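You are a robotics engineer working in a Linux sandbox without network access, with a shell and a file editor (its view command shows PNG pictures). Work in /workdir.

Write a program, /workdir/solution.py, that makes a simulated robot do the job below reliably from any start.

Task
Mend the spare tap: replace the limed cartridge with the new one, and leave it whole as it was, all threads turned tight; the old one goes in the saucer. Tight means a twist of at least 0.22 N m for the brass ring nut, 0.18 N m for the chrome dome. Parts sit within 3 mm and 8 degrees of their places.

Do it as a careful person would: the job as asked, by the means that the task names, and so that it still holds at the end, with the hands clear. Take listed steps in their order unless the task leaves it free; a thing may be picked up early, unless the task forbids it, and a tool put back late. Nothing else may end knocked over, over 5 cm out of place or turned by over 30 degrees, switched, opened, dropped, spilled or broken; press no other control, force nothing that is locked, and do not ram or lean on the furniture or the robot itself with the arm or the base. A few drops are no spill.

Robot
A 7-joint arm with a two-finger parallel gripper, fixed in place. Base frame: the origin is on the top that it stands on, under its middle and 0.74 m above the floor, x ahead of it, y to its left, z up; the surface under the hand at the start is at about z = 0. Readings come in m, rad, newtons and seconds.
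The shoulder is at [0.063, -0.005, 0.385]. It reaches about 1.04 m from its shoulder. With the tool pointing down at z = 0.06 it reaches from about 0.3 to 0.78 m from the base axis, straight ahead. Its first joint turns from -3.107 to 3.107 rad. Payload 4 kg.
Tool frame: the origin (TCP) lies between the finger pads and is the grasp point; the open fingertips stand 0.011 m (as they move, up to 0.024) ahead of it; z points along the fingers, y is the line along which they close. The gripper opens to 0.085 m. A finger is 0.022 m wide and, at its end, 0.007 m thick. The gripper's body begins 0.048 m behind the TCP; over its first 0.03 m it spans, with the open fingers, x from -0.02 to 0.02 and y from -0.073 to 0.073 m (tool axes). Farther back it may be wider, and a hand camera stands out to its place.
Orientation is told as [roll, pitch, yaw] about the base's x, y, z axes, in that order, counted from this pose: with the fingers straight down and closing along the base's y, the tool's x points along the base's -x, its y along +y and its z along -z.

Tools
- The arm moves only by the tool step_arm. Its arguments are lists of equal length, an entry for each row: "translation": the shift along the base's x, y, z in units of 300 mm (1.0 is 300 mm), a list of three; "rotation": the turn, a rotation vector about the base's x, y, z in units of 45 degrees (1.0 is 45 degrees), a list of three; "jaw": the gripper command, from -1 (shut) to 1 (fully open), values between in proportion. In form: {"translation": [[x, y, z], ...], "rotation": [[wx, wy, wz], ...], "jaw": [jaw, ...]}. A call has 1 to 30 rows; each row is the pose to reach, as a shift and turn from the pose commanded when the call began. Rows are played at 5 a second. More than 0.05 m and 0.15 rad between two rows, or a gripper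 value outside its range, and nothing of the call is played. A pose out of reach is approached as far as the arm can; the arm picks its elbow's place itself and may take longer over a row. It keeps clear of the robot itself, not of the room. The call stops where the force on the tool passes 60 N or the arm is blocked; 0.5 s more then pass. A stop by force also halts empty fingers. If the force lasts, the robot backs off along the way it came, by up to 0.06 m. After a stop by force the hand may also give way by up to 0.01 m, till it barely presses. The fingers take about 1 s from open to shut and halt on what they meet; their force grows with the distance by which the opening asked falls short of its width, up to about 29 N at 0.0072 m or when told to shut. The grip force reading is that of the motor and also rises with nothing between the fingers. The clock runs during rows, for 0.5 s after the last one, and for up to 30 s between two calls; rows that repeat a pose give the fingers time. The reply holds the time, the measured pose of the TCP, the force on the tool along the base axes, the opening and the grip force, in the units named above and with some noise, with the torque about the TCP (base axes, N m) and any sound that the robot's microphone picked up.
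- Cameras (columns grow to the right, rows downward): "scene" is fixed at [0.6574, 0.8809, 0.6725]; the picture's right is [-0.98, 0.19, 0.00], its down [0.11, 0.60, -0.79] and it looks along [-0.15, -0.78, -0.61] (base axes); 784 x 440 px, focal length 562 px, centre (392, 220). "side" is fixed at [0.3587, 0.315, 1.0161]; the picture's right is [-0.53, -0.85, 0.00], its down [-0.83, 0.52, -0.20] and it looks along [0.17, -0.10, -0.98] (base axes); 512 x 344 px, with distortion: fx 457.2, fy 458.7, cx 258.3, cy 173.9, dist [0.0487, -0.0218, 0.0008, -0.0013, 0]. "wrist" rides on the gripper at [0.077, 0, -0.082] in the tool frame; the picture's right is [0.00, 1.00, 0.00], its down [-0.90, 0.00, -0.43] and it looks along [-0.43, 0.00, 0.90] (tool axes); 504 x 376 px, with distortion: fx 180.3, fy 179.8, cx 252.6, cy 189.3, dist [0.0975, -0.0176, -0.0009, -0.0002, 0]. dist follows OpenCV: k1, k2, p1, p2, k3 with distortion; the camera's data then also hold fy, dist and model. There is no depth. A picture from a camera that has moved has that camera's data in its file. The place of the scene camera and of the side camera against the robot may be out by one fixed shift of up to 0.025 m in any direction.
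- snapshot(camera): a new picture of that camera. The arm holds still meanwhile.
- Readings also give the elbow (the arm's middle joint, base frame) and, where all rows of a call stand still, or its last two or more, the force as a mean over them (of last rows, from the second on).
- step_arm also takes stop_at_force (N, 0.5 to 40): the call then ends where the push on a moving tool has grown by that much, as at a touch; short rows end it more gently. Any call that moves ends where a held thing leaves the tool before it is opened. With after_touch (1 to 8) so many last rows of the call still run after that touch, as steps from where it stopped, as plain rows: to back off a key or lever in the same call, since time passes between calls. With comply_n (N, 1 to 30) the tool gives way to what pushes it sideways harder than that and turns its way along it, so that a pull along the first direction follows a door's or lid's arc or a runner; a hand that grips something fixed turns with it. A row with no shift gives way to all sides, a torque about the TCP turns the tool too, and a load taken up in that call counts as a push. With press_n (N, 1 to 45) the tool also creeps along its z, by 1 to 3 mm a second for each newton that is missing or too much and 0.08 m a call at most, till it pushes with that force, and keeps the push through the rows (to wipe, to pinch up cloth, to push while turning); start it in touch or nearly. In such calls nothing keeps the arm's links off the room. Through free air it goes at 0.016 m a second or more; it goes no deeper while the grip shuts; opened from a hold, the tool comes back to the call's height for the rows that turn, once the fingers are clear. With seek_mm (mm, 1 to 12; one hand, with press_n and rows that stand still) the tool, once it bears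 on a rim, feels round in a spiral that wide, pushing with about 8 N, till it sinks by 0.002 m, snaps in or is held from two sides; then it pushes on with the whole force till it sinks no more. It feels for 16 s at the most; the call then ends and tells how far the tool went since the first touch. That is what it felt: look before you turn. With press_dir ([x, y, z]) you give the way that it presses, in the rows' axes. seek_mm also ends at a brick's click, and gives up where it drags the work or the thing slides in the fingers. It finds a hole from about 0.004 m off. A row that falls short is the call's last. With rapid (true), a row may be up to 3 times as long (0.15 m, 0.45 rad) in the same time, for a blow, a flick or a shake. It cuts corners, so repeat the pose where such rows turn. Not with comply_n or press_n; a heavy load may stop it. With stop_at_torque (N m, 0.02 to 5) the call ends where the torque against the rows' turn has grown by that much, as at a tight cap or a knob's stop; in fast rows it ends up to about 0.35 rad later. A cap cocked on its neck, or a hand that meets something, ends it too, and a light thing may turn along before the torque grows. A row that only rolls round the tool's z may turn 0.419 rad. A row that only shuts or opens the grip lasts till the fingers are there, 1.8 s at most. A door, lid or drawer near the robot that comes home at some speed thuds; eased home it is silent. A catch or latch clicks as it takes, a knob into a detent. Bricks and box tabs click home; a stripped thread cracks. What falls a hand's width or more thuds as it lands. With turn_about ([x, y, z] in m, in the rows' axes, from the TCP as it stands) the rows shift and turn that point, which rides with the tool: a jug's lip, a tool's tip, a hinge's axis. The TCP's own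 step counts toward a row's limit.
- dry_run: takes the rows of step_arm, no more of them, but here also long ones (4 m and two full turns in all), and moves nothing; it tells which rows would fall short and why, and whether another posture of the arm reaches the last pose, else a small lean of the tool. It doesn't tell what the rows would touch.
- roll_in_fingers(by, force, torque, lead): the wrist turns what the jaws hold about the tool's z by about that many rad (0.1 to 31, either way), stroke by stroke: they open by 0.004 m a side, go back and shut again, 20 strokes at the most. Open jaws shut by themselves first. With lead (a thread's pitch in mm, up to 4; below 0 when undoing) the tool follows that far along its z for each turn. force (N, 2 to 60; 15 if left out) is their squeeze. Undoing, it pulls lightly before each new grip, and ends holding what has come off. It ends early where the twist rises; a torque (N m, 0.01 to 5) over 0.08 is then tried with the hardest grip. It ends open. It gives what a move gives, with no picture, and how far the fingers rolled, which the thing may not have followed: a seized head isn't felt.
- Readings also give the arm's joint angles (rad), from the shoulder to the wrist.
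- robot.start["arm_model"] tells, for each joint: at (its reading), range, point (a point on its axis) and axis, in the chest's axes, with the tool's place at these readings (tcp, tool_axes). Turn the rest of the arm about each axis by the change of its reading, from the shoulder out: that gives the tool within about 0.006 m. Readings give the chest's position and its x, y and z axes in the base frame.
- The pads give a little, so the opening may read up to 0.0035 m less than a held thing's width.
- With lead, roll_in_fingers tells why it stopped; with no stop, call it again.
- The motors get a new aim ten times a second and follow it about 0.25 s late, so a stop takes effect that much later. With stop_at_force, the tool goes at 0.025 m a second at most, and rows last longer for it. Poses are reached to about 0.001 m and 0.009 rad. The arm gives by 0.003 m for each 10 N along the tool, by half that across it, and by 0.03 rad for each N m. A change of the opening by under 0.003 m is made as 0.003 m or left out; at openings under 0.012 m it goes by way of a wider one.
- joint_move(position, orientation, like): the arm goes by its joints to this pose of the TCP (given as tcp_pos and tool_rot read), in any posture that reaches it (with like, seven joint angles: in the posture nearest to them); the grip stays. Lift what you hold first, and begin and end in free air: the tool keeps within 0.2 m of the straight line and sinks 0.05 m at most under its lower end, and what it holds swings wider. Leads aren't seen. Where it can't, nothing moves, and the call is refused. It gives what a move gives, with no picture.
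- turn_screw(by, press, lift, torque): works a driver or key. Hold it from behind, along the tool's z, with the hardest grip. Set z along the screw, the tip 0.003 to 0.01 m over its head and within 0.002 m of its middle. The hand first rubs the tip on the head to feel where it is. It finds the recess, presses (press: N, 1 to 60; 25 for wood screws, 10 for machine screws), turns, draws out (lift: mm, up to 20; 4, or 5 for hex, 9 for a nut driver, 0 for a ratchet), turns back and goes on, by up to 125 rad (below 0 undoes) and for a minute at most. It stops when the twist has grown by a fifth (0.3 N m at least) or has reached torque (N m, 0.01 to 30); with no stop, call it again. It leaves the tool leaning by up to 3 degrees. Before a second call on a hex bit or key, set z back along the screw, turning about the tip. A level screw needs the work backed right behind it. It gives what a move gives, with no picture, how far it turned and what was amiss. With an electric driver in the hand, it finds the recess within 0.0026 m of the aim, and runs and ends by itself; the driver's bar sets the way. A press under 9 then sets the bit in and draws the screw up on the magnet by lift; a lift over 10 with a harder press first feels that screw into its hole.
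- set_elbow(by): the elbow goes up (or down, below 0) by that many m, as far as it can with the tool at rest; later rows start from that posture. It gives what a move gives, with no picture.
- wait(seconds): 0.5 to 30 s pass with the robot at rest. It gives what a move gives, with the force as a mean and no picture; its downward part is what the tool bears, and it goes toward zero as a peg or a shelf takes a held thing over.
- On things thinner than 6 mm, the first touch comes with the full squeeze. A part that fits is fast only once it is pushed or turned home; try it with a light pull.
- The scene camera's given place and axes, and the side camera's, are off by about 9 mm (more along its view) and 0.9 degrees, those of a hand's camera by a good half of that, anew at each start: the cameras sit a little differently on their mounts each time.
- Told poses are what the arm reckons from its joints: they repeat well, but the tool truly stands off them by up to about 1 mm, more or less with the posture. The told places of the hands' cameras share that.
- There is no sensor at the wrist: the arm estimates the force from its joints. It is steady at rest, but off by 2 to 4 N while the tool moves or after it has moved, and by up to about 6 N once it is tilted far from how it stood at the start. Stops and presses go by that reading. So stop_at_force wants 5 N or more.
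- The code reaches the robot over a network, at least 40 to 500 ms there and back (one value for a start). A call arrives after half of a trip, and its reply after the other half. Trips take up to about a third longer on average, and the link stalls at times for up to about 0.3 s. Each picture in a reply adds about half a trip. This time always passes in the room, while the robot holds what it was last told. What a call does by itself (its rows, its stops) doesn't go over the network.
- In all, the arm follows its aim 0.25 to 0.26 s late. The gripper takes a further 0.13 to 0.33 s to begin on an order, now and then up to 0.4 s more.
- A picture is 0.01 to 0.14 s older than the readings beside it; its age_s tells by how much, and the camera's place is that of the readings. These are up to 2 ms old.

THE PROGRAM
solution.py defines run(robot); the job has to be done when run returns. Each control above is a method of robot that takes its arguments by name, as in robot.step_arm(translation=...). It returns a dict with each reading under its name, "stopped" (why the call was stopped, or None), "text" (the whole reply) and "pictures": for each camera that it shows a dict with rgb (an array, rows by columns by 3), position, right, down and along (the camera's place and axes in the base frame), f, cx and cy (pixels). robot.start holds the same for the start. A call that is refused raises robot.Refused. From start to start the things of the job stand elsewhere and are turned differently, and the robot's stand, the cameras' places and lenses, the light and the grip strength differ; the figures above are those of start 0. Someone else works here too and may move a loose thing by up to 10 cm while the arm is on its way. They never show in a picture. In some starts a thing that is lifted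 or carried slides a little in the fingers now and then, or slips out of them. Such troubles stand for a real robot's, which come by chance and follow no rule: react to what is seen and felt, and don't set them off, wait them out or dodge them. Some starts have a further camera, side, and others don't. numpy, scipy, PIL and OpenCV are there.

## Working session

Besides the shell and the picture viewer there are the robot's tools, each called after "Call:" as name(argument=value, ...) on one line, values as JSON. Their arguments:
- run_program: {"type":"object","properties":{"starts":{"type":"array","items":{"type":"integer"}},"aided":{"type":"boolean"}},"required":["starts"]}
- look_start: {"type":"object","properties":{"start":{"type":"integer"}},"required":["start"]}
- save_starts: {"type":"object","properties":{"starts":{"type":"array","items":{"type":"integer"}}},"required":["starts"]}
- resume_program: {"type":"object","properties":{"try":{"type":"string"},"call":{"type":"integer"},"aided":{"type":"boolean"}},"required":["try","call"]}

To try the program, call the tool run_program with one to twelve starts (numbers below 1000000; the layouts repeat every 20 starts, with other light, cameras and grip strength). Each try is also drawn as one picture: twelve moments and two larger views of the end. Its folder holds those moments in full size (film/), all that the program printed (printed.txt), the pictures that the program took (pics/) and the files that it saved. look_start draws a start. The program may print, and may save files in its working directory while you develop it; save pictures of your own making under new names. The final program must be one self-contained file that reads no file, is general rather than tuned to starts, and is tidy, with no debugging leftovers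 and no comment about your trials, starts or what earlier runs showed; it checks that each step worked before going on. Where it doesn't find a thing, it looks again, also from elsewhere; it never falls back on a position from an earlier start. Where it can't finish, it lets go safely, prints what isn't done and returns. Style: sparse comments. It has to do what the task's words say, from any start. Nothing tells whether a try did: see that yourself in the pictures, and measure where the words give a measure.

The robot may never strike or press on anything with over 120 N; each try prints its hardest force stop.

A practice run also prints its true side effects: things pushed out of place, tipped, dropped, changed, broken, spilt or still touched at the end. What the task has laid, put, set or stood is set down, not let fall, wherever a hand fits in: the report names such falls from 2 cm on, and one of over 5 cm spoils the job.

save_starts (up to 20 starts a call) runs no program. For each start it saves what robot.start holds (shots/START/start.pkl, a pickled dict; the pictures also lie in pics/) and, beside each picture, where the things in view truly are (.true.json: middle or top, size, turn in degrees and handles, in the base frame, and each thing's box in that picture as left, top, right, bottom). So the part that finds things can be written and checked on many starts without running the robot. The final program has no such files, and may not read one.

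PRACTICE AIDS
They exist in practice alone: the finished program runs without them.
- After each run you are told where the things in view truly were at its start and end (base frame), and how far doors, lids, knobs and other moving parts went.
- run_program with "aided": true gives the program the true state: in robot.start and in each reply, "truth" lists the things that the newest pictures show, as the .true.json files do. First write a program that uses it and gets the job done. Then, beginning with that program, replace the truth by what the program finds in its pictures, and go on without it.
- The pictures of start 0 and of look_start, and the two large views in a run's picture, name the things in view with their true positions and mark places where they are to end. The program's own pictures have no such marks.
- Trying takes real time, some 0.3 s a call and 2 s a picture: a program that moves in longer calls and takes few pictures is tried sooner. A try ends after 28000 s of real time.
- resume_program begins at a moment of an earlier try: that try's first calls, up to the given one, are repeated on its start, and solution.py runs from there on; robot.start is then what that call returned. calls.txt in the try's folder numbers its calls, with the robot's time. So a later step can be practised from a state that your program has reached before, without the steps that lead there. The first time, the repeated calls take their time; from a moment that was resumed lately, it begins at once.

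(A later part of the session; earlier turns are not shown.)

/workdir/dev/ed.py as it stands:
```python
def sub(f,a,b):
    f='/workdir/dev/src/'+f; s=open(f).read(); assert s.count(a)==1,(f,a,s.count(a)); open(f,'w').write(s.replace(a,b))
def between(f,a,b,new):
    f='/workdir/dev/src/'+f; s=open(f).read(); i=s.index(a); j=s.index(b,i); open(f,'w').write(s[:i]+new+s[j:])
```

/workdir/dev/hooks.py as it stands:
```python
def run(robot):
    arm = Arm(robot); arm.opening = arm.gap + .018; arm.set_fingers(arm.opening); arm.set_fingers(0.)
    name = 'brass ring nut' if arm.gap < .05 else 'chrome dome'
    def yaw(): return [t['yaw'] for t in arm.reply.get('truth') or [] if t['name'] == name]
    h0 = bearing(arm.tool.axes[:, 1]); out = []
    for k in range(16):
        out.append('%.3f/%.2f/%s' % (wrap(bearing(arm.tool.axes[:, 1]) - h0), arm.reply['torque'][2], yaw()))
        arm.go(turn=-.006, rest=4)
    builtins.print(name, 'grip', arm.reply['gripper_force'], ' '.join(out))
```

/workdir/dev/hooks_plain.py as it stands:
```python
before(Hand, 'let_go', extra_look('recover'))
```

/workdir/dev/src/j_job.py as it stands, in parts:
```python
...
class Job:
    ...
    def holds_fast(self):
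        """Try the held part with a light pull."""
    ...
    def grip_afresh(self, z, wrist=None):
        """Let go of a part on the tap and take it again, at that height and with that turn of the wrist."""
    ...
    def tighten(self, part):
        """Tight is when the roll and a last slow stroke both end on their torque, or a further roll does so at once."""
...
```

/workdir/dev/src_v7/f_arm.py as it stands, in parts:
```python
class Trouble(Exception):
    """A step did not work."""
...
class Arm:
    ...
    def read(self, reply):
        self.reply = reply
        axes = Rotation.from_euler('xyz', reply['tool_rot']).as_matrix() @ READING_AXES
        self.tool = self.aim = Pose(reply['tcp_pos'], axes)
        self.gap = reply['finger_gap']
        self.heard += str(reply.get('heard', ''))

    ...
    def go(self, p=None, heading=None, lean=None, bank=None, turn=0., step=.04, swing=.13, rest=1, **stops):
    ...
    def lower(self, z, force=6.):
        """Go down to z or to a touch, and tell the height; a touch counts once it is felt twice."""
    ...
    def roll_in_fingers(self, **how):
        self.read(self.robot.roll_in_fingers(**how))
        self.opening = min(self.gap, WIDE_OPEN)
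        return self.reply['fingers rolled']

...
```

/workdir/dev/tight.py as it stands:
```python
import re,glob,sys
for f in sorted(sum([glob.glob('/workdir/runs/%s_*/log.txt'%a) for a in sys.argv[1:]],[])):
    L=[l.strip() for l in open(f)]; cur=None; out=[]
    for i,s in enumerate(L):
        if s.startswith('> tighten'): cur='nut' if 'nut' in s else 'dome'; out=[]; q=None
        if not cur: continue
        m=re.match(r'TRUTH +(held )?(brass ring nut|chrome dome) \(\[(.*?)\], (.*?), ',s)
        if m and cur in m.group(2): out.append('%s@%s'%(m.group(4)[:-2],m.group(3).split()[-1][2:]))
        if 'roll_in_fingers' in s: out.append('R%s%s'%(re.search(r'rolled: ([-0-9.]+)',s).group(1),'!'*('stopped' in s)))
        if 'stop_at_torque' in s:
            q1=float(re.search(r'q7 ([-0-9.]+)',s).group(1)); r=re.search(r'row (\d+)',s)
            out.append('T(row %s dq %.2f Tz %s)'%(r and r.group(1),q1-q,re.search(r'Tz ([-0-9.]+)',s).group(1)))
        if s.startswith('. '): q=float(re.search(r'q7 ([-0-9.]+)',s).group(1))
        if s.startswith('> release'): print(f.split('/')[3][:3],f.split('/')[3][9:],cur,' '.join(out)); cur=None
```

```bash
cd /workdir; cut -c1-170 runs/010_start8/printed.txt; cut -c1-170 runs/011_start8/printed.txt; for d in runs/01[2-9]* runs/02[0-9]*; do if grep -qs "^turn h" $d/printed.txt; then echo $d; cut -c1-150 $d/printed.txt; fi; done | head -50
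```

```text
None t 450.7 [0.4897 0.2908 0.1471] rot [0.002, -0.009, 3.084] F [0.43, -1.24, -0.75] T [0.37, 0.16, 0.2] gap 0.0707 q7 -0.634 the twist at the wrist rose to the torque a
open p [0.4897 0.2912 0.1466] F [-0.2 -0.6 -1.5] Tz 0.19 gap 0.0749 h 119.9 q7 1.07   [('spa', 0.067, -171.0), ('bra', 0.134, -4.0)]
free p [0.4897 0.2908 0.147 ] F [-0.8 -1.2 -2.3] Tz -0.02 gap 0.0749 h 108.6 q7 0.91   [('spa', 0.067, -171.0), ('bra', 0.134, -4.0)]
shut p [0.4897 0.2907 0.1468] F [-1.1 -0.4 -1.6] Tz -0.11 gap 0.0476 h 108.6 q7 0.91   [('spa', 0.067, -171.0), ('bra', 0.134, -4.0)]
turn p [0.4897 0.2907 0.1467] F [ 2.   1.8 -0.5] Tz 0.27 gap 0.0476 h 106.7 q7 0.89   [('spa', 0.067, -171.0), ('bra', 0.134, -6.0)]
turn p [0.4898 0.2908 0.1466] F [0.  0.2 0.4] Tz 0.63 gap 0.0476 h 104.4 q7 0.85   [('spa', 0.067, -171.0), ('bra', 0.134, -8.0)]
turn p [0.4897 0.2908 0.1465] F [-2.8 -0.2 -1.5] Tz 0.56 gap 0.0476 h 102.2 q7 0.82   [('spa', 0.067, -171.0), ('bra', 0.133, -9.0)]
turn p [0.4896 0.2908 0.1468] F [-3.  -1.7 -1.2] Tz 0.70 gap 0.0476 h 100.1 q7 0.79   [('spa', 0.067, -171.0), ('bra', 0.133, -11.0)]
turn p [0.4897 0.2908 0.1471] F [-1.2 -1.  -1.6] Tz 0.84 gap 0.0476 h 98.0 q7 0.76   [('spa', 0.067, -171.0), ('bra', 0.133, -13.0)]
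turn p [0.4896 0.2908 0.1472] F [-1.8 -0.8 -1.5] Tz 0.99 gap 0.0476 h 95.7 q7 0.73   [('spa', 0.067, -172.0), ('bra', 0.133, -14.0)]
turn p [0.4896 0.2911 0.1474] F [ 0.7  1.9 -2.2] Tz 0.79 gap 0.0481 h 93.6 q7 0.70   [('spa', 0.067, -172.0), ('bra', 0.133, -14.0)]
turn p [0.4896 0.2909 0.1475] F [-0.7  0.6 -2.3] Tz 0.41 gap 0.0481 h 91.2 q7 0.67   [('spa', 0.067, -172.0), ('bra', 0.133, -15.0)]
turn p [0.4897 0.2914 0.1477] F [-0.7  0.8 -2.7] Tz 0.80 gap 0.0484 h 88.8 q7 0.64   [('spa', 0.067, -172.0), ('bra', 0.133, -15.0)]
turn p [0.4895 0.2905 0.1477] F [-2.1 -0.3 -2.1] Tz 0.48 gap 0.0484 h 86.3 q7 0.60   [('spa', 0.067, -172.0), ('bra', 0.133, -15.0)]
turn p [0.4895 0.2905 0.1477] F [-1.1 -1.4 -1. ] Tz 0.34 gap 0.0484 h 83.9 q7 0.56   [('spa', 0.067, -172.0), ('bra', 0.133, -15.0)]
turn p [0.4896 0.2909 0.1478] F [-0.4 -0.2 -0.7] Tz 0.37 gap 0.0481 h 81.4 q7 0.53   [('spa', 0.067, -172.0), ('bra', 0.133, -15.0)]
turn p [0.4895 0.2906 0.1477] F [ 1.7  0.2 -1.7] Tz -0.37 gap 0.0481 h 78.6 q7 0.49   [('spa', 0.067, -172.0), ('bra', 0.133, -15.0)]
turn p [0.4895 0.2906 0.1476] F [ 1.5 -0.5 -1.1] Tz -0.12 gap 0.0476 h 76.5 q7 0.47   [('spa', 0.067, -172.0), ('bra', 0.133, -15.0)]
turn p [0.4895 0.2905 0.1475] F [-0.4 -0.2  0.3] Tz 0.77 gap 0.0476 h 74.9 q7 0.44   [('spa', 0.067, -172.0), ('bra', 0.133, -15.0)]
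turn p [0.4896 0.2907 0.1474] F [-0.6  0.1 -1.1] Tz 1.04 gap 0.0476 h 73.1 q7 0.42   [('spa', 0.067, -172.0), ('bra', 0.133, -15.0)]
turn p [0.4895 0.2904 0.1473] F [ 0.7 -1.  -3.1] Tz 0.70 gap 0.0481 h 70.6 q7 0.38   [('spa', 0.067, -172.0), ('bra', 0.133, -16.0)]
turn p [0.4896 0.2907 0.1472] F [-0.3 -0.5 -2.6] Tz 0.75 gap 0.0481 h 68.2 q7 0.35   [('spa', 0.067, -172.0), ('bra', 0.133, -16.0)]
turn p [0.4897 0.2909 0.1474] F [-0.4 -0.7 -2.2] Tz 0.35 gap 0.0484 h 66.1 q7 0.32   [('spa', 0.067, -172.0), ('bra', 0.133, -16.0)]
turn p [0.4897 0.2908 0.1472] F [-1.4  0.7 -1.9] Tz 0.17 gap 0.0484 h 63.2 q7 0.28   [('spa', 0.067, -172.0), ('bra', 0.133, -16.0)]
turn p [0.4898 0.291  0.1471] F [-1.1  0.1 -0.1] Tz 0.59 gap 0.0484 h 60.8 q7 0.25   [('spa', 0.067, -172.0), ('bra', 0.133, -16.0)]
turn p [0.4897 0.2908 0.1472] F [-2.  -0.6 -0.9] Tz 0.42 gap 0.0481 h 58.0 q7 0.21   [('spa', 0.067, -172.0), ('bra', 0.133, -16.0)]
open p [0.4898 0.2909 0.1473] F [-1.8 -0.9 -1.2] Tz 0.07 gap 0.0744 h 57.9 q7 0.21   [('spa', 0.067, -172.0), ('bra', 0.133, -16.0)]
None t 532.3 [0.4896 0.2907 0.1459] rot [-0.009, -0.004, 1.307] F [0.5, 0.03, -1.33] T [0.04, -0.23, 0.24] gap 0.0668 q7 -2.019 the twist at the wrist rose to the torque 
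open Tz 0.23 [0.23, 0.22, 0.23] gap 0.0767 h 120.3   [('spa', -171.0), ('chr', 14.0)]
free Tz 0.15 [0.15, 0.15, 0.15] gap 0.0767 h 118.0   [('spa', -171.0), ('chr', 14.0)]
free Tz 0.04 [0.03, 0.04, 0.03] gap 0.0767 h 115.6   [('spa', -171.0), ('chr', 14.0)]
free Tz -0.01 [0.0, 0.0, 0.0] gap 0.0767 h 113.4   [('spa', -171.0), ('chr', 14.0)]
free Tz 0.14 [0.13, 0.13, 0.14] gap 0.0767 h 111.2   [('spa', -171.0), ('chr', 14.0)]
shut Tz 0.13 [0.13, 0.13, 0.13] gap 0.0536 h 111.2   [('spa', -171.0), ('chr', 14.0)]
turn Tz 0.38 [0.38, 0.33, 0.32] gap 0.0536 h 109.4   [('spa', -171.0), ('chr', 13.0)]
turn Tz 0.50 [0.53, 0.51, 0.49] gap 0.0536 h 106.9   [('spa', -171.0), ('chr', 10.0)]
turn Tz 0.46 [0.44, 0.4, 0.39] gap 0.0536 h 104.7   [('spa', -171.0), ('chr', 8.0)]
turn Tz 0.30 [0.32, 0.31, 0.24] gap 0.0536 h 102.3   [('spa', -171.0), ('chr', 8.0)]
turn Tz 0.39 [0.33, 0.39, 0.39] gap 0.0533 h 100.3   [('spa', -171.0), ('chr', 8.0)]
turn Tz 1.17 [1.16, 1.13, 1.1] gap 0.0533 h 98.7   [('spa', -171.0), ('chr', 8.0)]
turn Tz 1.33 [1.28, 1.21, 1.28] gap 0.0533 h 96.9   [('spa', -171.0), ('chr', 8.0)]
turn Tz 1.07 [1.04, 1.01, 1.01] gap 0.0536 h 94.5   [('spa', -171.0), ('chr', 8.0)]
turn Tz 0.98 [0.96, 0.96, 0.97] gap 0.0536 h 92.0   [('spa', -171.0), ('chr', 8.0)]
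turn Tz 0.72 [0.69, 0.7, 0.67] gap 0.0541 h 89.5   [('spa', -171.0), ('chr', 8.0)]
turn Tz 0.82 [0.78, 0.79, 0.74] gap 0.0541 h 86.9   [('spa', -171.0), ('chr', 8.0)]
turn Tz 0.72 [0.76, 0.71, 0.72] gap 0.0541 h 84.9   [('spa', -171.0), ('chr', 8.0)]
open Tz 0.07 [0.07, 0.07, 0.06] gap 0.0767 h 83.3   [('spa', -171.0), ('chr', 8.0)]
time: 635.3
tcp_pos: [0.4898, 0.2903, 0.146]
tool_rot: [-0.003, 0.004, -1.688]
contact_force: [-1.2, 0.2, -1.6]
mean force: [-1.26, 0.13, -1.48]
torque: [0.01, -0.22, 0.06]
finger_gap: 0.0767
gripper_force: 0.1
joint angles: [0.379, 0.829, -0.354, 1.569, 0.354, 0.808, 0.579]
elbow: [0.349, 0.1089, 0.671]
chest position: [0.0, -0.0001, 0.3849]
chest axes: [[1.0, 0.0, 0.0], [0.0, 1.0, 0.0], [0.0, 0.0, 1.0]]
runs/022_start5
start h 61.5 Tz -0.02 gap 0.0477 grip 36.3 [('spa', -113.0), ('bra', -162.0), ('chr', -62.0)]
turn h 59.8 Tz 0.43 gap 0.0477 grip 36.7 [('spa', -113.0), ('bra', -163.0), ('chr', -62.0)]
turn h 57.9 Tz 0.31 gap 0.0477 grip 36.9 [('spa', -113.0), ('bra', -165.0), ('chr', -62.0)]
turn h 55.6 Tz 0.72 gap 0.048 grip 37.5 [('spa', -113.0), ('bra', -165.0), ('chr', -62.0)]
turn h 52.9 Tz 0.59 gap 0.048 grip 38.1 [('spa', -113.0), ('bra', -165.0), ('chr', -62.0)]
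turn h 50.5 Tz 0.48 gap 0.0484 grip 38.1 [('spa', -113.0), ('bra', -165.0), ('chr', -62.0)]
turn h 48.2 Tz 0.45 gap 0.0484 grip 37.6 [('spa', -113.0), ('bra', -165.0), ('chr', -62.0)]
turn h 45.5 Tz 0.03 gap 0.0484 grip 38.1 [('spa', -113.0), ('bra', -165.0), ('chr', -62.0)]
turn h 43.3 Tz 0.27 gap 0.048 grip 38.0 [('spa', -113.0), ('bra', -166.0), ('chr', -62.0)]
turn h 41.0 Tz 0.26 gap 0.048 grip 37.5 [('spa', -113.0), ('bra', -166.0), ('chr', -62.0)]
turn h 38.6 Tz 0.44 gap 0.0477 grip 36.9 [('spa', -113.0), ('bra', -166.0), ('chr', -62.0)]
turn h 37.1 Tz 0.66 gap 0.0477 grip 36.4 [('spa', -113.0), ('bra', -166.0), ('chr', -62.0)]
turn h 35.2 Tz 0.88 gap 0.0477 grip 36.1 [('spa', -113.0), ('bra', -166.0), ('chr', -62.0)]
open h 33.6 Tz 0.11 gap 0.0701 grip 0.1 [('spa', -113.0), ('bra', -166.0), ('chr', -62.0)]
runs/023_start12
start h -3.6 Tz -0.19 gap 0.0483 grip 30.2 [('spa', 158.0), ('bra', 94.0), ('chr', 165.0)]
turn h -5.1 Tz 0.19 gap 0.0483 grip 30.6 [('spa', 158.0), ('bra', 94.0), ('chr', 165.0)]
turn h -7.7 Tz -0.01 gap 0.0483 grip 31.0 [('spa', 158.0), ('bra', 94.0), ('chr', 165.0)]
turn h -10.2 Tz -0.11 gap 0.0483 grip 30.8 [('spa', 158.0), ('bra', 94.0), ('chr', 165.0)]
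turn h -12.5 Tz -0.01 gap 0.0481 grip 30.2 [('spa', 158.0), ('bra', 94.0), ('chr', 165.0)]
turn h -14.9 Tz -0.23 gap 0.0481 grip 29.5 [('spa', 158.0), ('bra', 94.0), ('chr', 165.0)]
turn h -17.3 Tz 0.07 gap 0.0475 grip 28.5 [('spa', 158.0), ('bra', 94.0), ('chr', 165.0)]
turn h -18.8 Tz -0.01 gap 0.0475 grip 28.3 [('spa', 158.0), ('bra', 94.0), ('chr', 165.0)]
turn h -21.1 Tz 0.33 gap 0.0475 grip 29.3 [('spa', 158.0), ('bra', 94.0), ('chr', 165.0)]
turn h -23.6 Tz 0.16 gap 0.0481 grip 30.1 [('spa', 158.0), ('bra', 94.0), ('chr', 165.0)]
turn h -25.9 Tz 0.0 gap 0.0481 grip 29.8 [('spa', 158.0), ('bra', 93.0), ('chr', 165.0)]
turn h -28.2 Tz 0.08 gap 0.0483 grip 30.4 [('spa', 158.0), ('bra', 93.0), ('chr', 165.0)]
turn h -30.7 Tz 0.15 gap 0.0483 grip 30.7 [('spa', 158.0), ('bra', 93.0), ('chr', 165.0)]
open h -31.3 Tz -0.31 gap 0.0705 grip 0.1 [('spa', 158.0), ('bra', 93.0), ('chr', 165.0)]
```

```bash
cd /workdir; python3 - <<'E'
exec(open('dev/ed.py').read())
between('j_job.py','    def tighten(self, part):','    def press_home','''    def tighten(self, part):
        """A thread is tight once two rolls have ended on their torque; a slow stroke after each adds a margin."""
        arm, rolled, stops = self.arm, 0., 0
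        self.grip_afresh(part.seat + part.grip + .003)
        arm.lower(arm.height - .005)
        for _ in range(10):
            rolled += arm.roll_in_fingers(by=25, force=30, lead=part.pitch * 1000, torque=.3)
            stops += 'torque asked' in arm.reply['text'] and rolled > part.threaded - 1
            if arm.reply['stopped']:
                self.grip_afresh(part.seat + part.grip + .001, 1.)
                arm.go(turn=-.35, swing=.02, stop_at_torque=.6)
            if stops == 2:
                break
        else:
            raise Trouble(f'the {part.name} does not turn tight')
        if not self.holds_fast():
            raise Trouble(f'the {part.name} has not taken the thread')

''')
E
cp dev/hooks_plain.py dev/hooks.py; dev/build.sh; awk 'length>120{print FILENAME": "FNR": "length}' dev/src/*.py
```

```text
1741 solution.py
```

Call:
run_program(starts=[132,133,134,135,136,137,138,140,141,142,143,144], aided=true)

```text
start 132: the program ran to its end; ended at 936 s after 402 calls; force stops 0; side effects: none; picture: runs/045_start132/film.png
truly, at the start (base frame, m): spare tap body middle [0.622, 0.269, 0.067], turned 158.0 degrees; new cartridge middle [0.455, 0.068, 0.033], turned -134.0 degrees; chrome dome middle [0.579, 0.287, 0.137], turned 158.0 degrees; chrome lever middle [0.612, 0.273, 0.173], turned 158.0 degrees; scrap top [0.776, 0.401, 0.005], turned -140.0 degrees
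truly, at the end (base frame, m): spare tap body middle [0.622, 0.269, 0.067], turned 158.0 degrees; new cartridge middle [0.578, 0.287, 0.139], turned 158.0 degrees; chrome dome middle [0.579, 0.287, 0.137], turned 175.0 degrees; chrome lever middle [0.612, 0.274, 0.173], turned 159.0 degrees; limed cartridge middle [0.775, 0.403, 0.038], turned 119.0 degrees; scrap top [0.776, 0.401, 0.005], turned -140.0 degrees; saucer middle [0.776, 0.401, 0.011], turned -140.0 degrees; spare tap leaflet middle [0.752, -0.035, 0.133], turned -133.0 degrees
Done.
t 936.2 calls 402 pics 52

start 133: the program ran to its end; ended at 1012 s after 410 calls; force stops 0; side effects: none; picture: runs/045_start133/film.png
truly, at the start (base frame, m): spare tap body middle [0.583, 0.227, 0.067], turned -126.0 degrees; new cartridge middle [0.41, 0.093, 0.033], turned -128.0 degrees; chrome dome middle [0.556, 0.189, 0.137], turned -126.0 degrees; chrome lever middle [0.577, 0.219, 0.173], turned -126.0 degrees; scrap top [0.776, 0.39, 0.005], turned -129.0 degrees
truly, at the end (base frame, m): spare tap body middle [0.583, 0.227, 0.067], turned -126.0 degrees; new cartridge middle [0.555, 0.188, 0.139], turned -126.0 degrees; chrome dome middle [0.556, 0.189, 0.137], turned -104.0 degrees; chrome lever middle [0.577, 0.219, 0.173], turned -125.0 degrees; limed cartridge middle [0.773, 0.39, 0.038], turned -151.0 degrees; scrap top [0.776, 0.39, 0.005], turned -129.0 degrees; spare tap leaflet middle [0.736, 0.06, 0.133], turned -132.0 degrees; saucer middle [0.776, 0.39, 0.011], turned -129.0 degrees
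Done.
t 1011.7 calls 410 pics 52

start 134: the program ran to its end; ended at 1027 s after 417 calls; force stops 0; side effects: none; picture: runs/045_start134/film.png
truly, at the start (base frame, m): spare tap body middle [0.566, 0.317, 0.067], turned -151.0 degrees; new cartridge middle [0.406, 0.143, 0.033], turned -154.0 degrees; chrome dome middle [0.525, 0.294, 0.137], turned -151.0 degrees; chrome lever middle [0.557, 0.312, 0.173], turned -151.0 degrees; scrap top [0.737, 0.523, 0.005], turned -160.0 degrees; spare tap leaflet middle [0.658, 0.031, 0.133], turned -141.0 degrees
truly, at the end (base frame, m): spare tap body middle [0.566, 0.317, 0.067], turned -151.0 degrees; new cartridge middle [0.524, 0.294, 0.139], turned -151.0 degrees; chrome dome middle [0.525, 0.294, 0.137], turned -122.0 degrees; chrome lever middle [0.557, 0.312, 0.173], turned -150.0 degrees; limed cartridge middle [0.737, 0.523, 0.038], turned -142.0 degrees; scrap top [0.737, 0.523, 0.005], turned -160.0 degrees; saucer middle [0.737, 0.523, 0.011], turned -160.0 degrees
Done.
t 1026.6 calls 417 pics 52

start 135: the program ran to its end; ended at 1563 s after 609 calls; force stops 0; side effects: none; picture: runs/045_start135/film.png
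truly, at the start (base frame, m): spare tap body middle [0.467, 0.127, 0.067], turned -124.0 degrees; new cartridge middle [0.354, -0.041, 0.033], turned -131.0 degrees; chrome dome middle [0.44, 0.088, 0.137], turned -124.0 degrees; chrome lever middle [0.461, 0.119, 0.173], turned -124.0 degrees; scrap top [0.64, 0.268, 0.005], turned -146.0 degrees
truly, at the end (base frame, m): spare tap body middle [0.467, 0.127, 0.067], turned -124.0 degrees; new cartridge middle [0.439, 0.087, 0.139], turned -124.0 degrees; chrome dome middle [0.44, 0.088, 0.137], turned -21.0 degrees; chrome lever middle [0.461, 0.119, 0.173], turned -124.0 degrees; limed cartridge middle [0.638, 0.267, 0.038], turned -155.0 degrees; scrap top [0.64, 0.268, 0.005], turned -146.0 degrees; saucer middle [0.64, 0.268, 0.011], turned -146.0 degrees
take off the lever: the move was stopped (left the tool)
take off the lever: the lever was not found
Done.
t 1562.5 calls 609 pics 93

start 136: the program ran to its end; ended at 983 s after 416 calls; force stops 0; side effects: none; picture: runs/045_start136/film.png
truly, at the start (base frame, m): spare tap body middle [0.552, 0.129, 0.067], turned -91.0 degrees; new cartridge middle [0.409, -0.007, 0.033], turned -119.0 degrees; chrome dome middle [0.552, 0.082, 0.137], turned -91.0 degrees; chrome lever middle [0.552, 0.119, 0.173], turned -91.0 degrees; scrap top [0.743, 0.342, 0.005], turned -134.0 degrees
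truly, at the end (base frame, m): spare tap body middle [0.553, 0.129, 0.067], turned -91.0 degrees; new cartridge middle [0.552, 0.082, 0.139], turned -91.0 degrees; chrome dome middle [0.552, 0.082, 0.137], turned 49.0 degrees; chrome lever middle [0.552, 0.119, 0.173], turned -91.0 degrees; limed cartridge middle [0.746, 0.341, 0.038], turned -64.0 degrees; scrap top [0.743, 0.342, 0.005], turned -134.0 degrees; saucer middle [0.743, 0.342, 0.011], turned -134.0 degrees
Done.
t 982.7 calls 416 pics 53

start 137: the program ran to its end; ended at 1738 s after 675 calls; force stops 0; side effects: none; picture: runs/045_start137/film.png
truly, at the start (base frame, m): spare tap body middle [0.494, 0.314, 0.067], turned -113.0 degrees; new cartridge middle [0.376, 0.177, 0.033], turned -142.0 degrees; chrome dome middle [0.476, 0.271, 0.137], turned -113.0 degrees; chrome lever middle [0.49, 0.305, 0.173], turned -113.0 degrees; scrap top [0.686, 0.472, 0.005], turned -131.0 degrees; spare tap leaflet middle [0.687, 0.093, 0.133], turned -136.0 degrees
truly, at the end (base frame, m): spare tap body middle [0.493, 0.313, 0.067], turned -113.0 degrees; new cartridge middle [0.475, 0.269, 0.139], turned -112.0 degrees; chrome dome middle [0.475, 0.27, 0.137], turned -84.0 degrees; chrome lever middle [0.488, 0.304, 0.173], turned -110.0 degrees; limed cartridge middle [0.686, 0.472, 0.038], turned -143.0 degrees; scrap top [0.686, 0.472, 0.005], turned -131.0 degrees; saucer middle [0.686, 0.472, 0.011], turned -131.0 degrees; spare tap leaflet middle [0.687, 0.093, 0.133], turned -136.0 degrees
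find the things: the move was stopped (out of reach)
fit the lever: the move was stopped (left the tool)
fit the lever: the lever does not sit as it did
fit the lever: the lever does not come free
fit the lever: the lever does not come free
Done.
t 1737.6 calls 675 pics 89

start 138: the program ran to its end; ended at 1605 s after 634 calls; force stops 0; side effects: none; picture: runs/045_start138/film.png
truly, at the start (base frame, m): spare tap body middle [0.479, 0.161, 0.067], turned -143.0 degrees; new cartridge middle [0.376, -0.02, 0.033], turned -127.0 degrees; chrome dome middle [0.441, 0.134, 0.137], turned -143.0 degrees; chrome lever middle [0.471, 0.155, 0.173], turned -143.0 degrees; scrap top [0.722, 0.337, 0.005], turned -161.0 degrees; spare tap leaflet middle [0.587, -0.139, 0.133], turned -140.0 degrees
truly, at the end (base frame, m): spare tap body middle [0.479, 0.161, 0.067], turned -144.0 degrees; new cartridge middle [0.44, 0.133, 0.139], turned -144.0 degrees; chrome dome middle [0.441, 0.134, 0.137], turned 43.0 degrees; chrome lever middle [0.471, 0.155, 0.173], turned -143.0 degrees; limed cartridge middle [0.718, 0.335, 0.038], turned -153.0 degrees; scrap top [0.722, 0.337, 0.005], turned -161.0 degrees; saucer middle [0.722, 0.337, 0.011], turned -161.0 degrees
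take off the dome: the move was stopped (left the tool)
fit the lever: the move was stopped (left the tool)
Done.
t 1604.7 calls 634 pics 84

start 140: the program ran to its end; ended at 980 s after 419 calls; force stops 0; side effects: none; picture: runs/045_start140/film.png
truly, at the start (base frame, m): spare tap body middle [0.511, 0.238, 0.067], turned -106.0 degrees; new cartridge middle [0.401, 0.024, 0.033], turned -150.0 degrees; chrome dome middle [0.498, 0.193, 0.137], turned -106.0 degrees; chrome lever middle [0.508, 0.228, 0.173], turned -106.0 degrees; scrap top [0.772, 0.331, 0.005], turned -108.0 degrees
truly, at the end (base frame, m): spare tap body middle [0.511, 0.238, 0.067], turned -106.0 degrees; new cartridge middle [0.498, 0.192, 0.139], turned -106.0 degrees; chrome dome middle [0.498, 0.193, 0.137], turned -114.0 degrees; chrome lever middle [0.508, 0.228, 0.173], turned -105.0 degrees; limed cartridge middle [0.773, 0.33, 0.038], turned -65.0 degrees; scrap top [0.772, 0.331, 0.005], turned -108.0 degrees; saucer middle [0.772, 0.331, 0.011], turned -108.0 degrees
Done.
t 980.0 calls 419 pics 52

start 141: the program ran to its end; ended at 1209 s after 476 calls; force stops 0; side effects: none; picture: runs/045_start141/film.png
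truly, at the start (base frame, m): spare tap body middle [0.468, -0.118, 0.067], turned 149.0 degrees; new cartridge middle [0.21, -0.195, 0.033], turned 170.0 degrees; chrome dome middle [0.428, -0.094, 0.137], turned 149.0 degrees; chrome lever middle [0.459, -0.113, 0.173], turned 149.0 degrees; scrap top [0.738, -0.199, 0.005], turned 170.0 degrees
truly, at the end (base frame, m): spare tap body middle [0.466, -0.118, 0.067], turned 149.0 degrees; new cartridge middle [0.425, -0.092, 0.139], turned 149.0 degrees; chrome dome middle [0.426, -0.093, 0.137], turned 55.0 degrees; chrome lever middle [0.457, -0.112, 0.173], turned 149.0 degrees; limed cartridge middle [0.736, -0.199, 0.038], turned 163.0 degrees; scrap top [0.738, -0.199, 0.005], turned 170.0 degrees; saucer middle [0.738, -0.199, 0.011], turned 170.0 degrees
Done.
t 1208.7 calls 476 pics 58

start 142: the program ran to its end; ended at 932 s after 422 calls; force stops 0; side effects: none; picture: runs/045_start142/film.png
truly, at the start (base frame, m): spare tap body middle [0.61, 0.098, 0.067], turned -137.0 degrees; new cartridge middle [0.432, 0.038, 0.033], turned -129.0 degrees; chrome dome middle [0.576, 0.066, 0.137], turned -137.0 degrees; chrome lever middle [0.602, 0.091, 0.173], turned -137.0 degrees; scrap top [0.809, 0.334, 0.005], turned -114.0 degrees; spare tap leaflet middle [0.634, -0.165, 0.133], turned -134.0 degrees
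truly, at the end (base frame, m): spare tap body middle [0.61, 0.098, 0.067], turned -137.0 degrees; new cartridge middle [0.575, 0.065, 0.139], turned -137.0 degrees; chrome dome middle [0.576, 0.066, 0.137], turned -115.0 degrees; chrome lever middle [0.602, 0.091, 0.173], turned -137.0 degrees; limed cartridge middle [0.807, 0.333, 0.038], turned -156.0 degrees; scrap top [0.809, 0.334, 0.005], turned -114.0 degrees; saucer middle [0.809, 0.334, 0.011], turned -114.0 degrees
Done.
t 931.5 calls 422 pics 52

start 143: the program ran to its end; ended at 1289 s after 489 calls; force stops 0; side effects: none; picture: runs/045_start143/film.png
truly, at the start (base frame, m): spare tap body middle [0.554, 0.108, 0.067], turned -104.0 degrees; new cartridge middle [0.358, -0.034, 0.033], turned -140.0 degrees; chrome dome middle [0.543, 0.063, 0.137], turned -104.0 degrees; chrome lever middle [0.551, 0.098, 0.173], turned -104.0 degrees; scrap top [0.737, 0.27, 0.005], turned -133.0 degrees
truly, at the end (base frame, m): spare tap body middle [0.554, 0.108, 0.067], turned -104.0 degrees; new cartridge middle [0.542, 0.062, 0.139], turned -104.0 degrees; chrome dome middle [0.543, 0.063, 0.137], turned -55.0 degrees; chrome lever middle [0.551, 0.098, 0.173], turned -104.0 degrees; limed cartridge middle [0.737, 0.269, 0.038], turned -69.0 degrees; scrap top [0.737, 0.27, 0.005], turned -133.0 degrees; saucer middle [0.737, 0.27, 0.011], turned -133.0 degrees
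fit the nut: the fingers did not find the nut
Done.
t 1288.7 calls 489 pics 69

start 144: the program ran to its end; ended at 1046 s after 452 calls; force stops 0; side effects: none; picture: runs/045_start144/film.png
truly, at the start (base frame, m): spare tap body middle [0.526, 0.313, 0.067], turned -101.0 degrees; new cartridge middle [0.356, 0.178, 0.033], turned -155.0 degrees; chrome dome middle [0.517, 0.267, 0.137], turned -101.0 degrees; chrome lever middle [0.524, 0.303, 0.173], turned -101.0 degrees; scrap top [0.719, 0.452, 0.005], turned -137.0 degrees; spare tap leaflet middle [0.635, 0.051, 0.133], turned -132.0 degrees
truly, at the end (base frame, m): spare tap body middle [0.526, 0.313, 0.067], turned -101.0 degrees; new cartridge middle [0.518, 0.265, 0.139], turned -100.0 degrees; chrome dome middle [0.517, 0.267, 0.137], turned -79.0 degrees; chrome lever middle [0.524, 0.302, 0.173], turned -101.0 degrees; limed cartridge middle [0.72, 0.45, 0.038], turned -56.0 degrees; scrap top [0.719, 0.452, 0.005], turned -137.0 degrees; saucer middle [0.719, 0.452, 0.011], turned -137.0 degrees; spare tap leaflet middle [0.635, 0.051, 0.133], turned -132.0 degrees
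take off the nut: the move was stopped (left the tool)
Done.
t 1045.9 calls 452 pics 59
```

```bash
cd /workdir; python3 dev/tight.py 045 | sort -k3,3 -s | sed 's/@13.//g; s/ Tz [-0-9.]*//g; s/^045 //' | cut -c1-170; grep -ho "heard: [a-z, ]*" runs/045_*/log.txt | sort | uniq -c
```

```text
132 dome 178 R11.903! 175 T(row 6 dq -0.05) R0.0! T(row 3 dq -0.02)
133 dome -102 R12.252! -104 T(row 4 dq -0.03) R0.017! T(row 3 dq -0.01)
134 dome -118 R12.252! -121 T(row 11 dq -0.14) R0.0! T(row 10 dq -0.12)
135 dome -18 R12.147! -21 T(row 5 dq -0.03) R0.0! T(row 3 dq -0.01)
136 dome 54 R12.497! 49 T(row 7 dq -0.08) R0.017! T(row 4 dq -0.03)
137 dome -80 R12.409! -83 T(row 17 dq -0.23) R0.017! T(row 3 dq -0.02)
138 dome 45 R12.147! 43 T(row 13 dq -0.16) R0.0! T(row 12 dq -0.14)
140 dome -109 R12.147! -114 T(row 15 dq -0.19) R0.017! T(row 3 dq -0.01)
141 dome 59 R12.147! 55 T(row 10 dq -0.10) R0.0! T(row 3 dq -0.01)
142 dome -112 R12.409! -115 T(row 6 dq -0.05) R0.017! T(row 4 dq -0.02)
143 dome -53 R12.322! -56 T(row 9 dq -0.10) R0.017! T(row 9 dq -0.09)
144 dome -78 R12.252! T(row 10 dq -0.12) R0.017! T(row 10 dq -0.12)
132 nut -77 R15.882 100 R3.194! 96 T(row 13 dq -0.18) R0.0! 94 T(row 16 dq -0.23)
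133 nut 77 R16.057 -96 R2.513! -99 T(row None dq -0.27) -102 R0.0! T(row 3 dq -0.01)
134 nut -30 R16.057 157 R2.496! T(row 4 dq -0.03) 155 R0.0! T(row 5 dq -0.05)
135 nut -2 R16.406 -153 R2.496! T(row 3 dq -0.02) -156 R0.0! T(row 4 dq -0.02)
136 nut 50 R16.755 -91 R2.077! -94 T(row 6 dq -0.06) -96 R0.0! T(row 8 dq -0.08)
137 nut 5 R16.232 -166 R2.496! T(row 13 dq -0.16) R0.0! T(row 11 dq -0.14)
138 nut -40 R16.406 162 R2.513! 158 T(row 11 dq -0.12) R0.0! T(row 11 dq -0.11)
140 nut 17 R16.406 -139 R2.496! -142 T(row None dq -0.26) R0.017! T(row 3 dq -0.01)
141 nut -96 R16.406 107 R2.496! T(row 4 dq -0.03) R0.0! T(row 4 dq -0.03)
142 nut -19 R16.232 170 R2.356! 167 T(row 12 dq -0.14) 165 R0.0! T(row 13 dq -0.17)
143 nut 18 R16.581 -131 R2.601! T(row 3 dq -0.02) R0.0! T(row 3 dq -0.02)
144 nut -107 R16.057 77 R2.496! 75 T(row 13 dq -0.18) R0.017! 71 T(row None dq -0.27)
     13 heard: pop
     13 heard: snap
```

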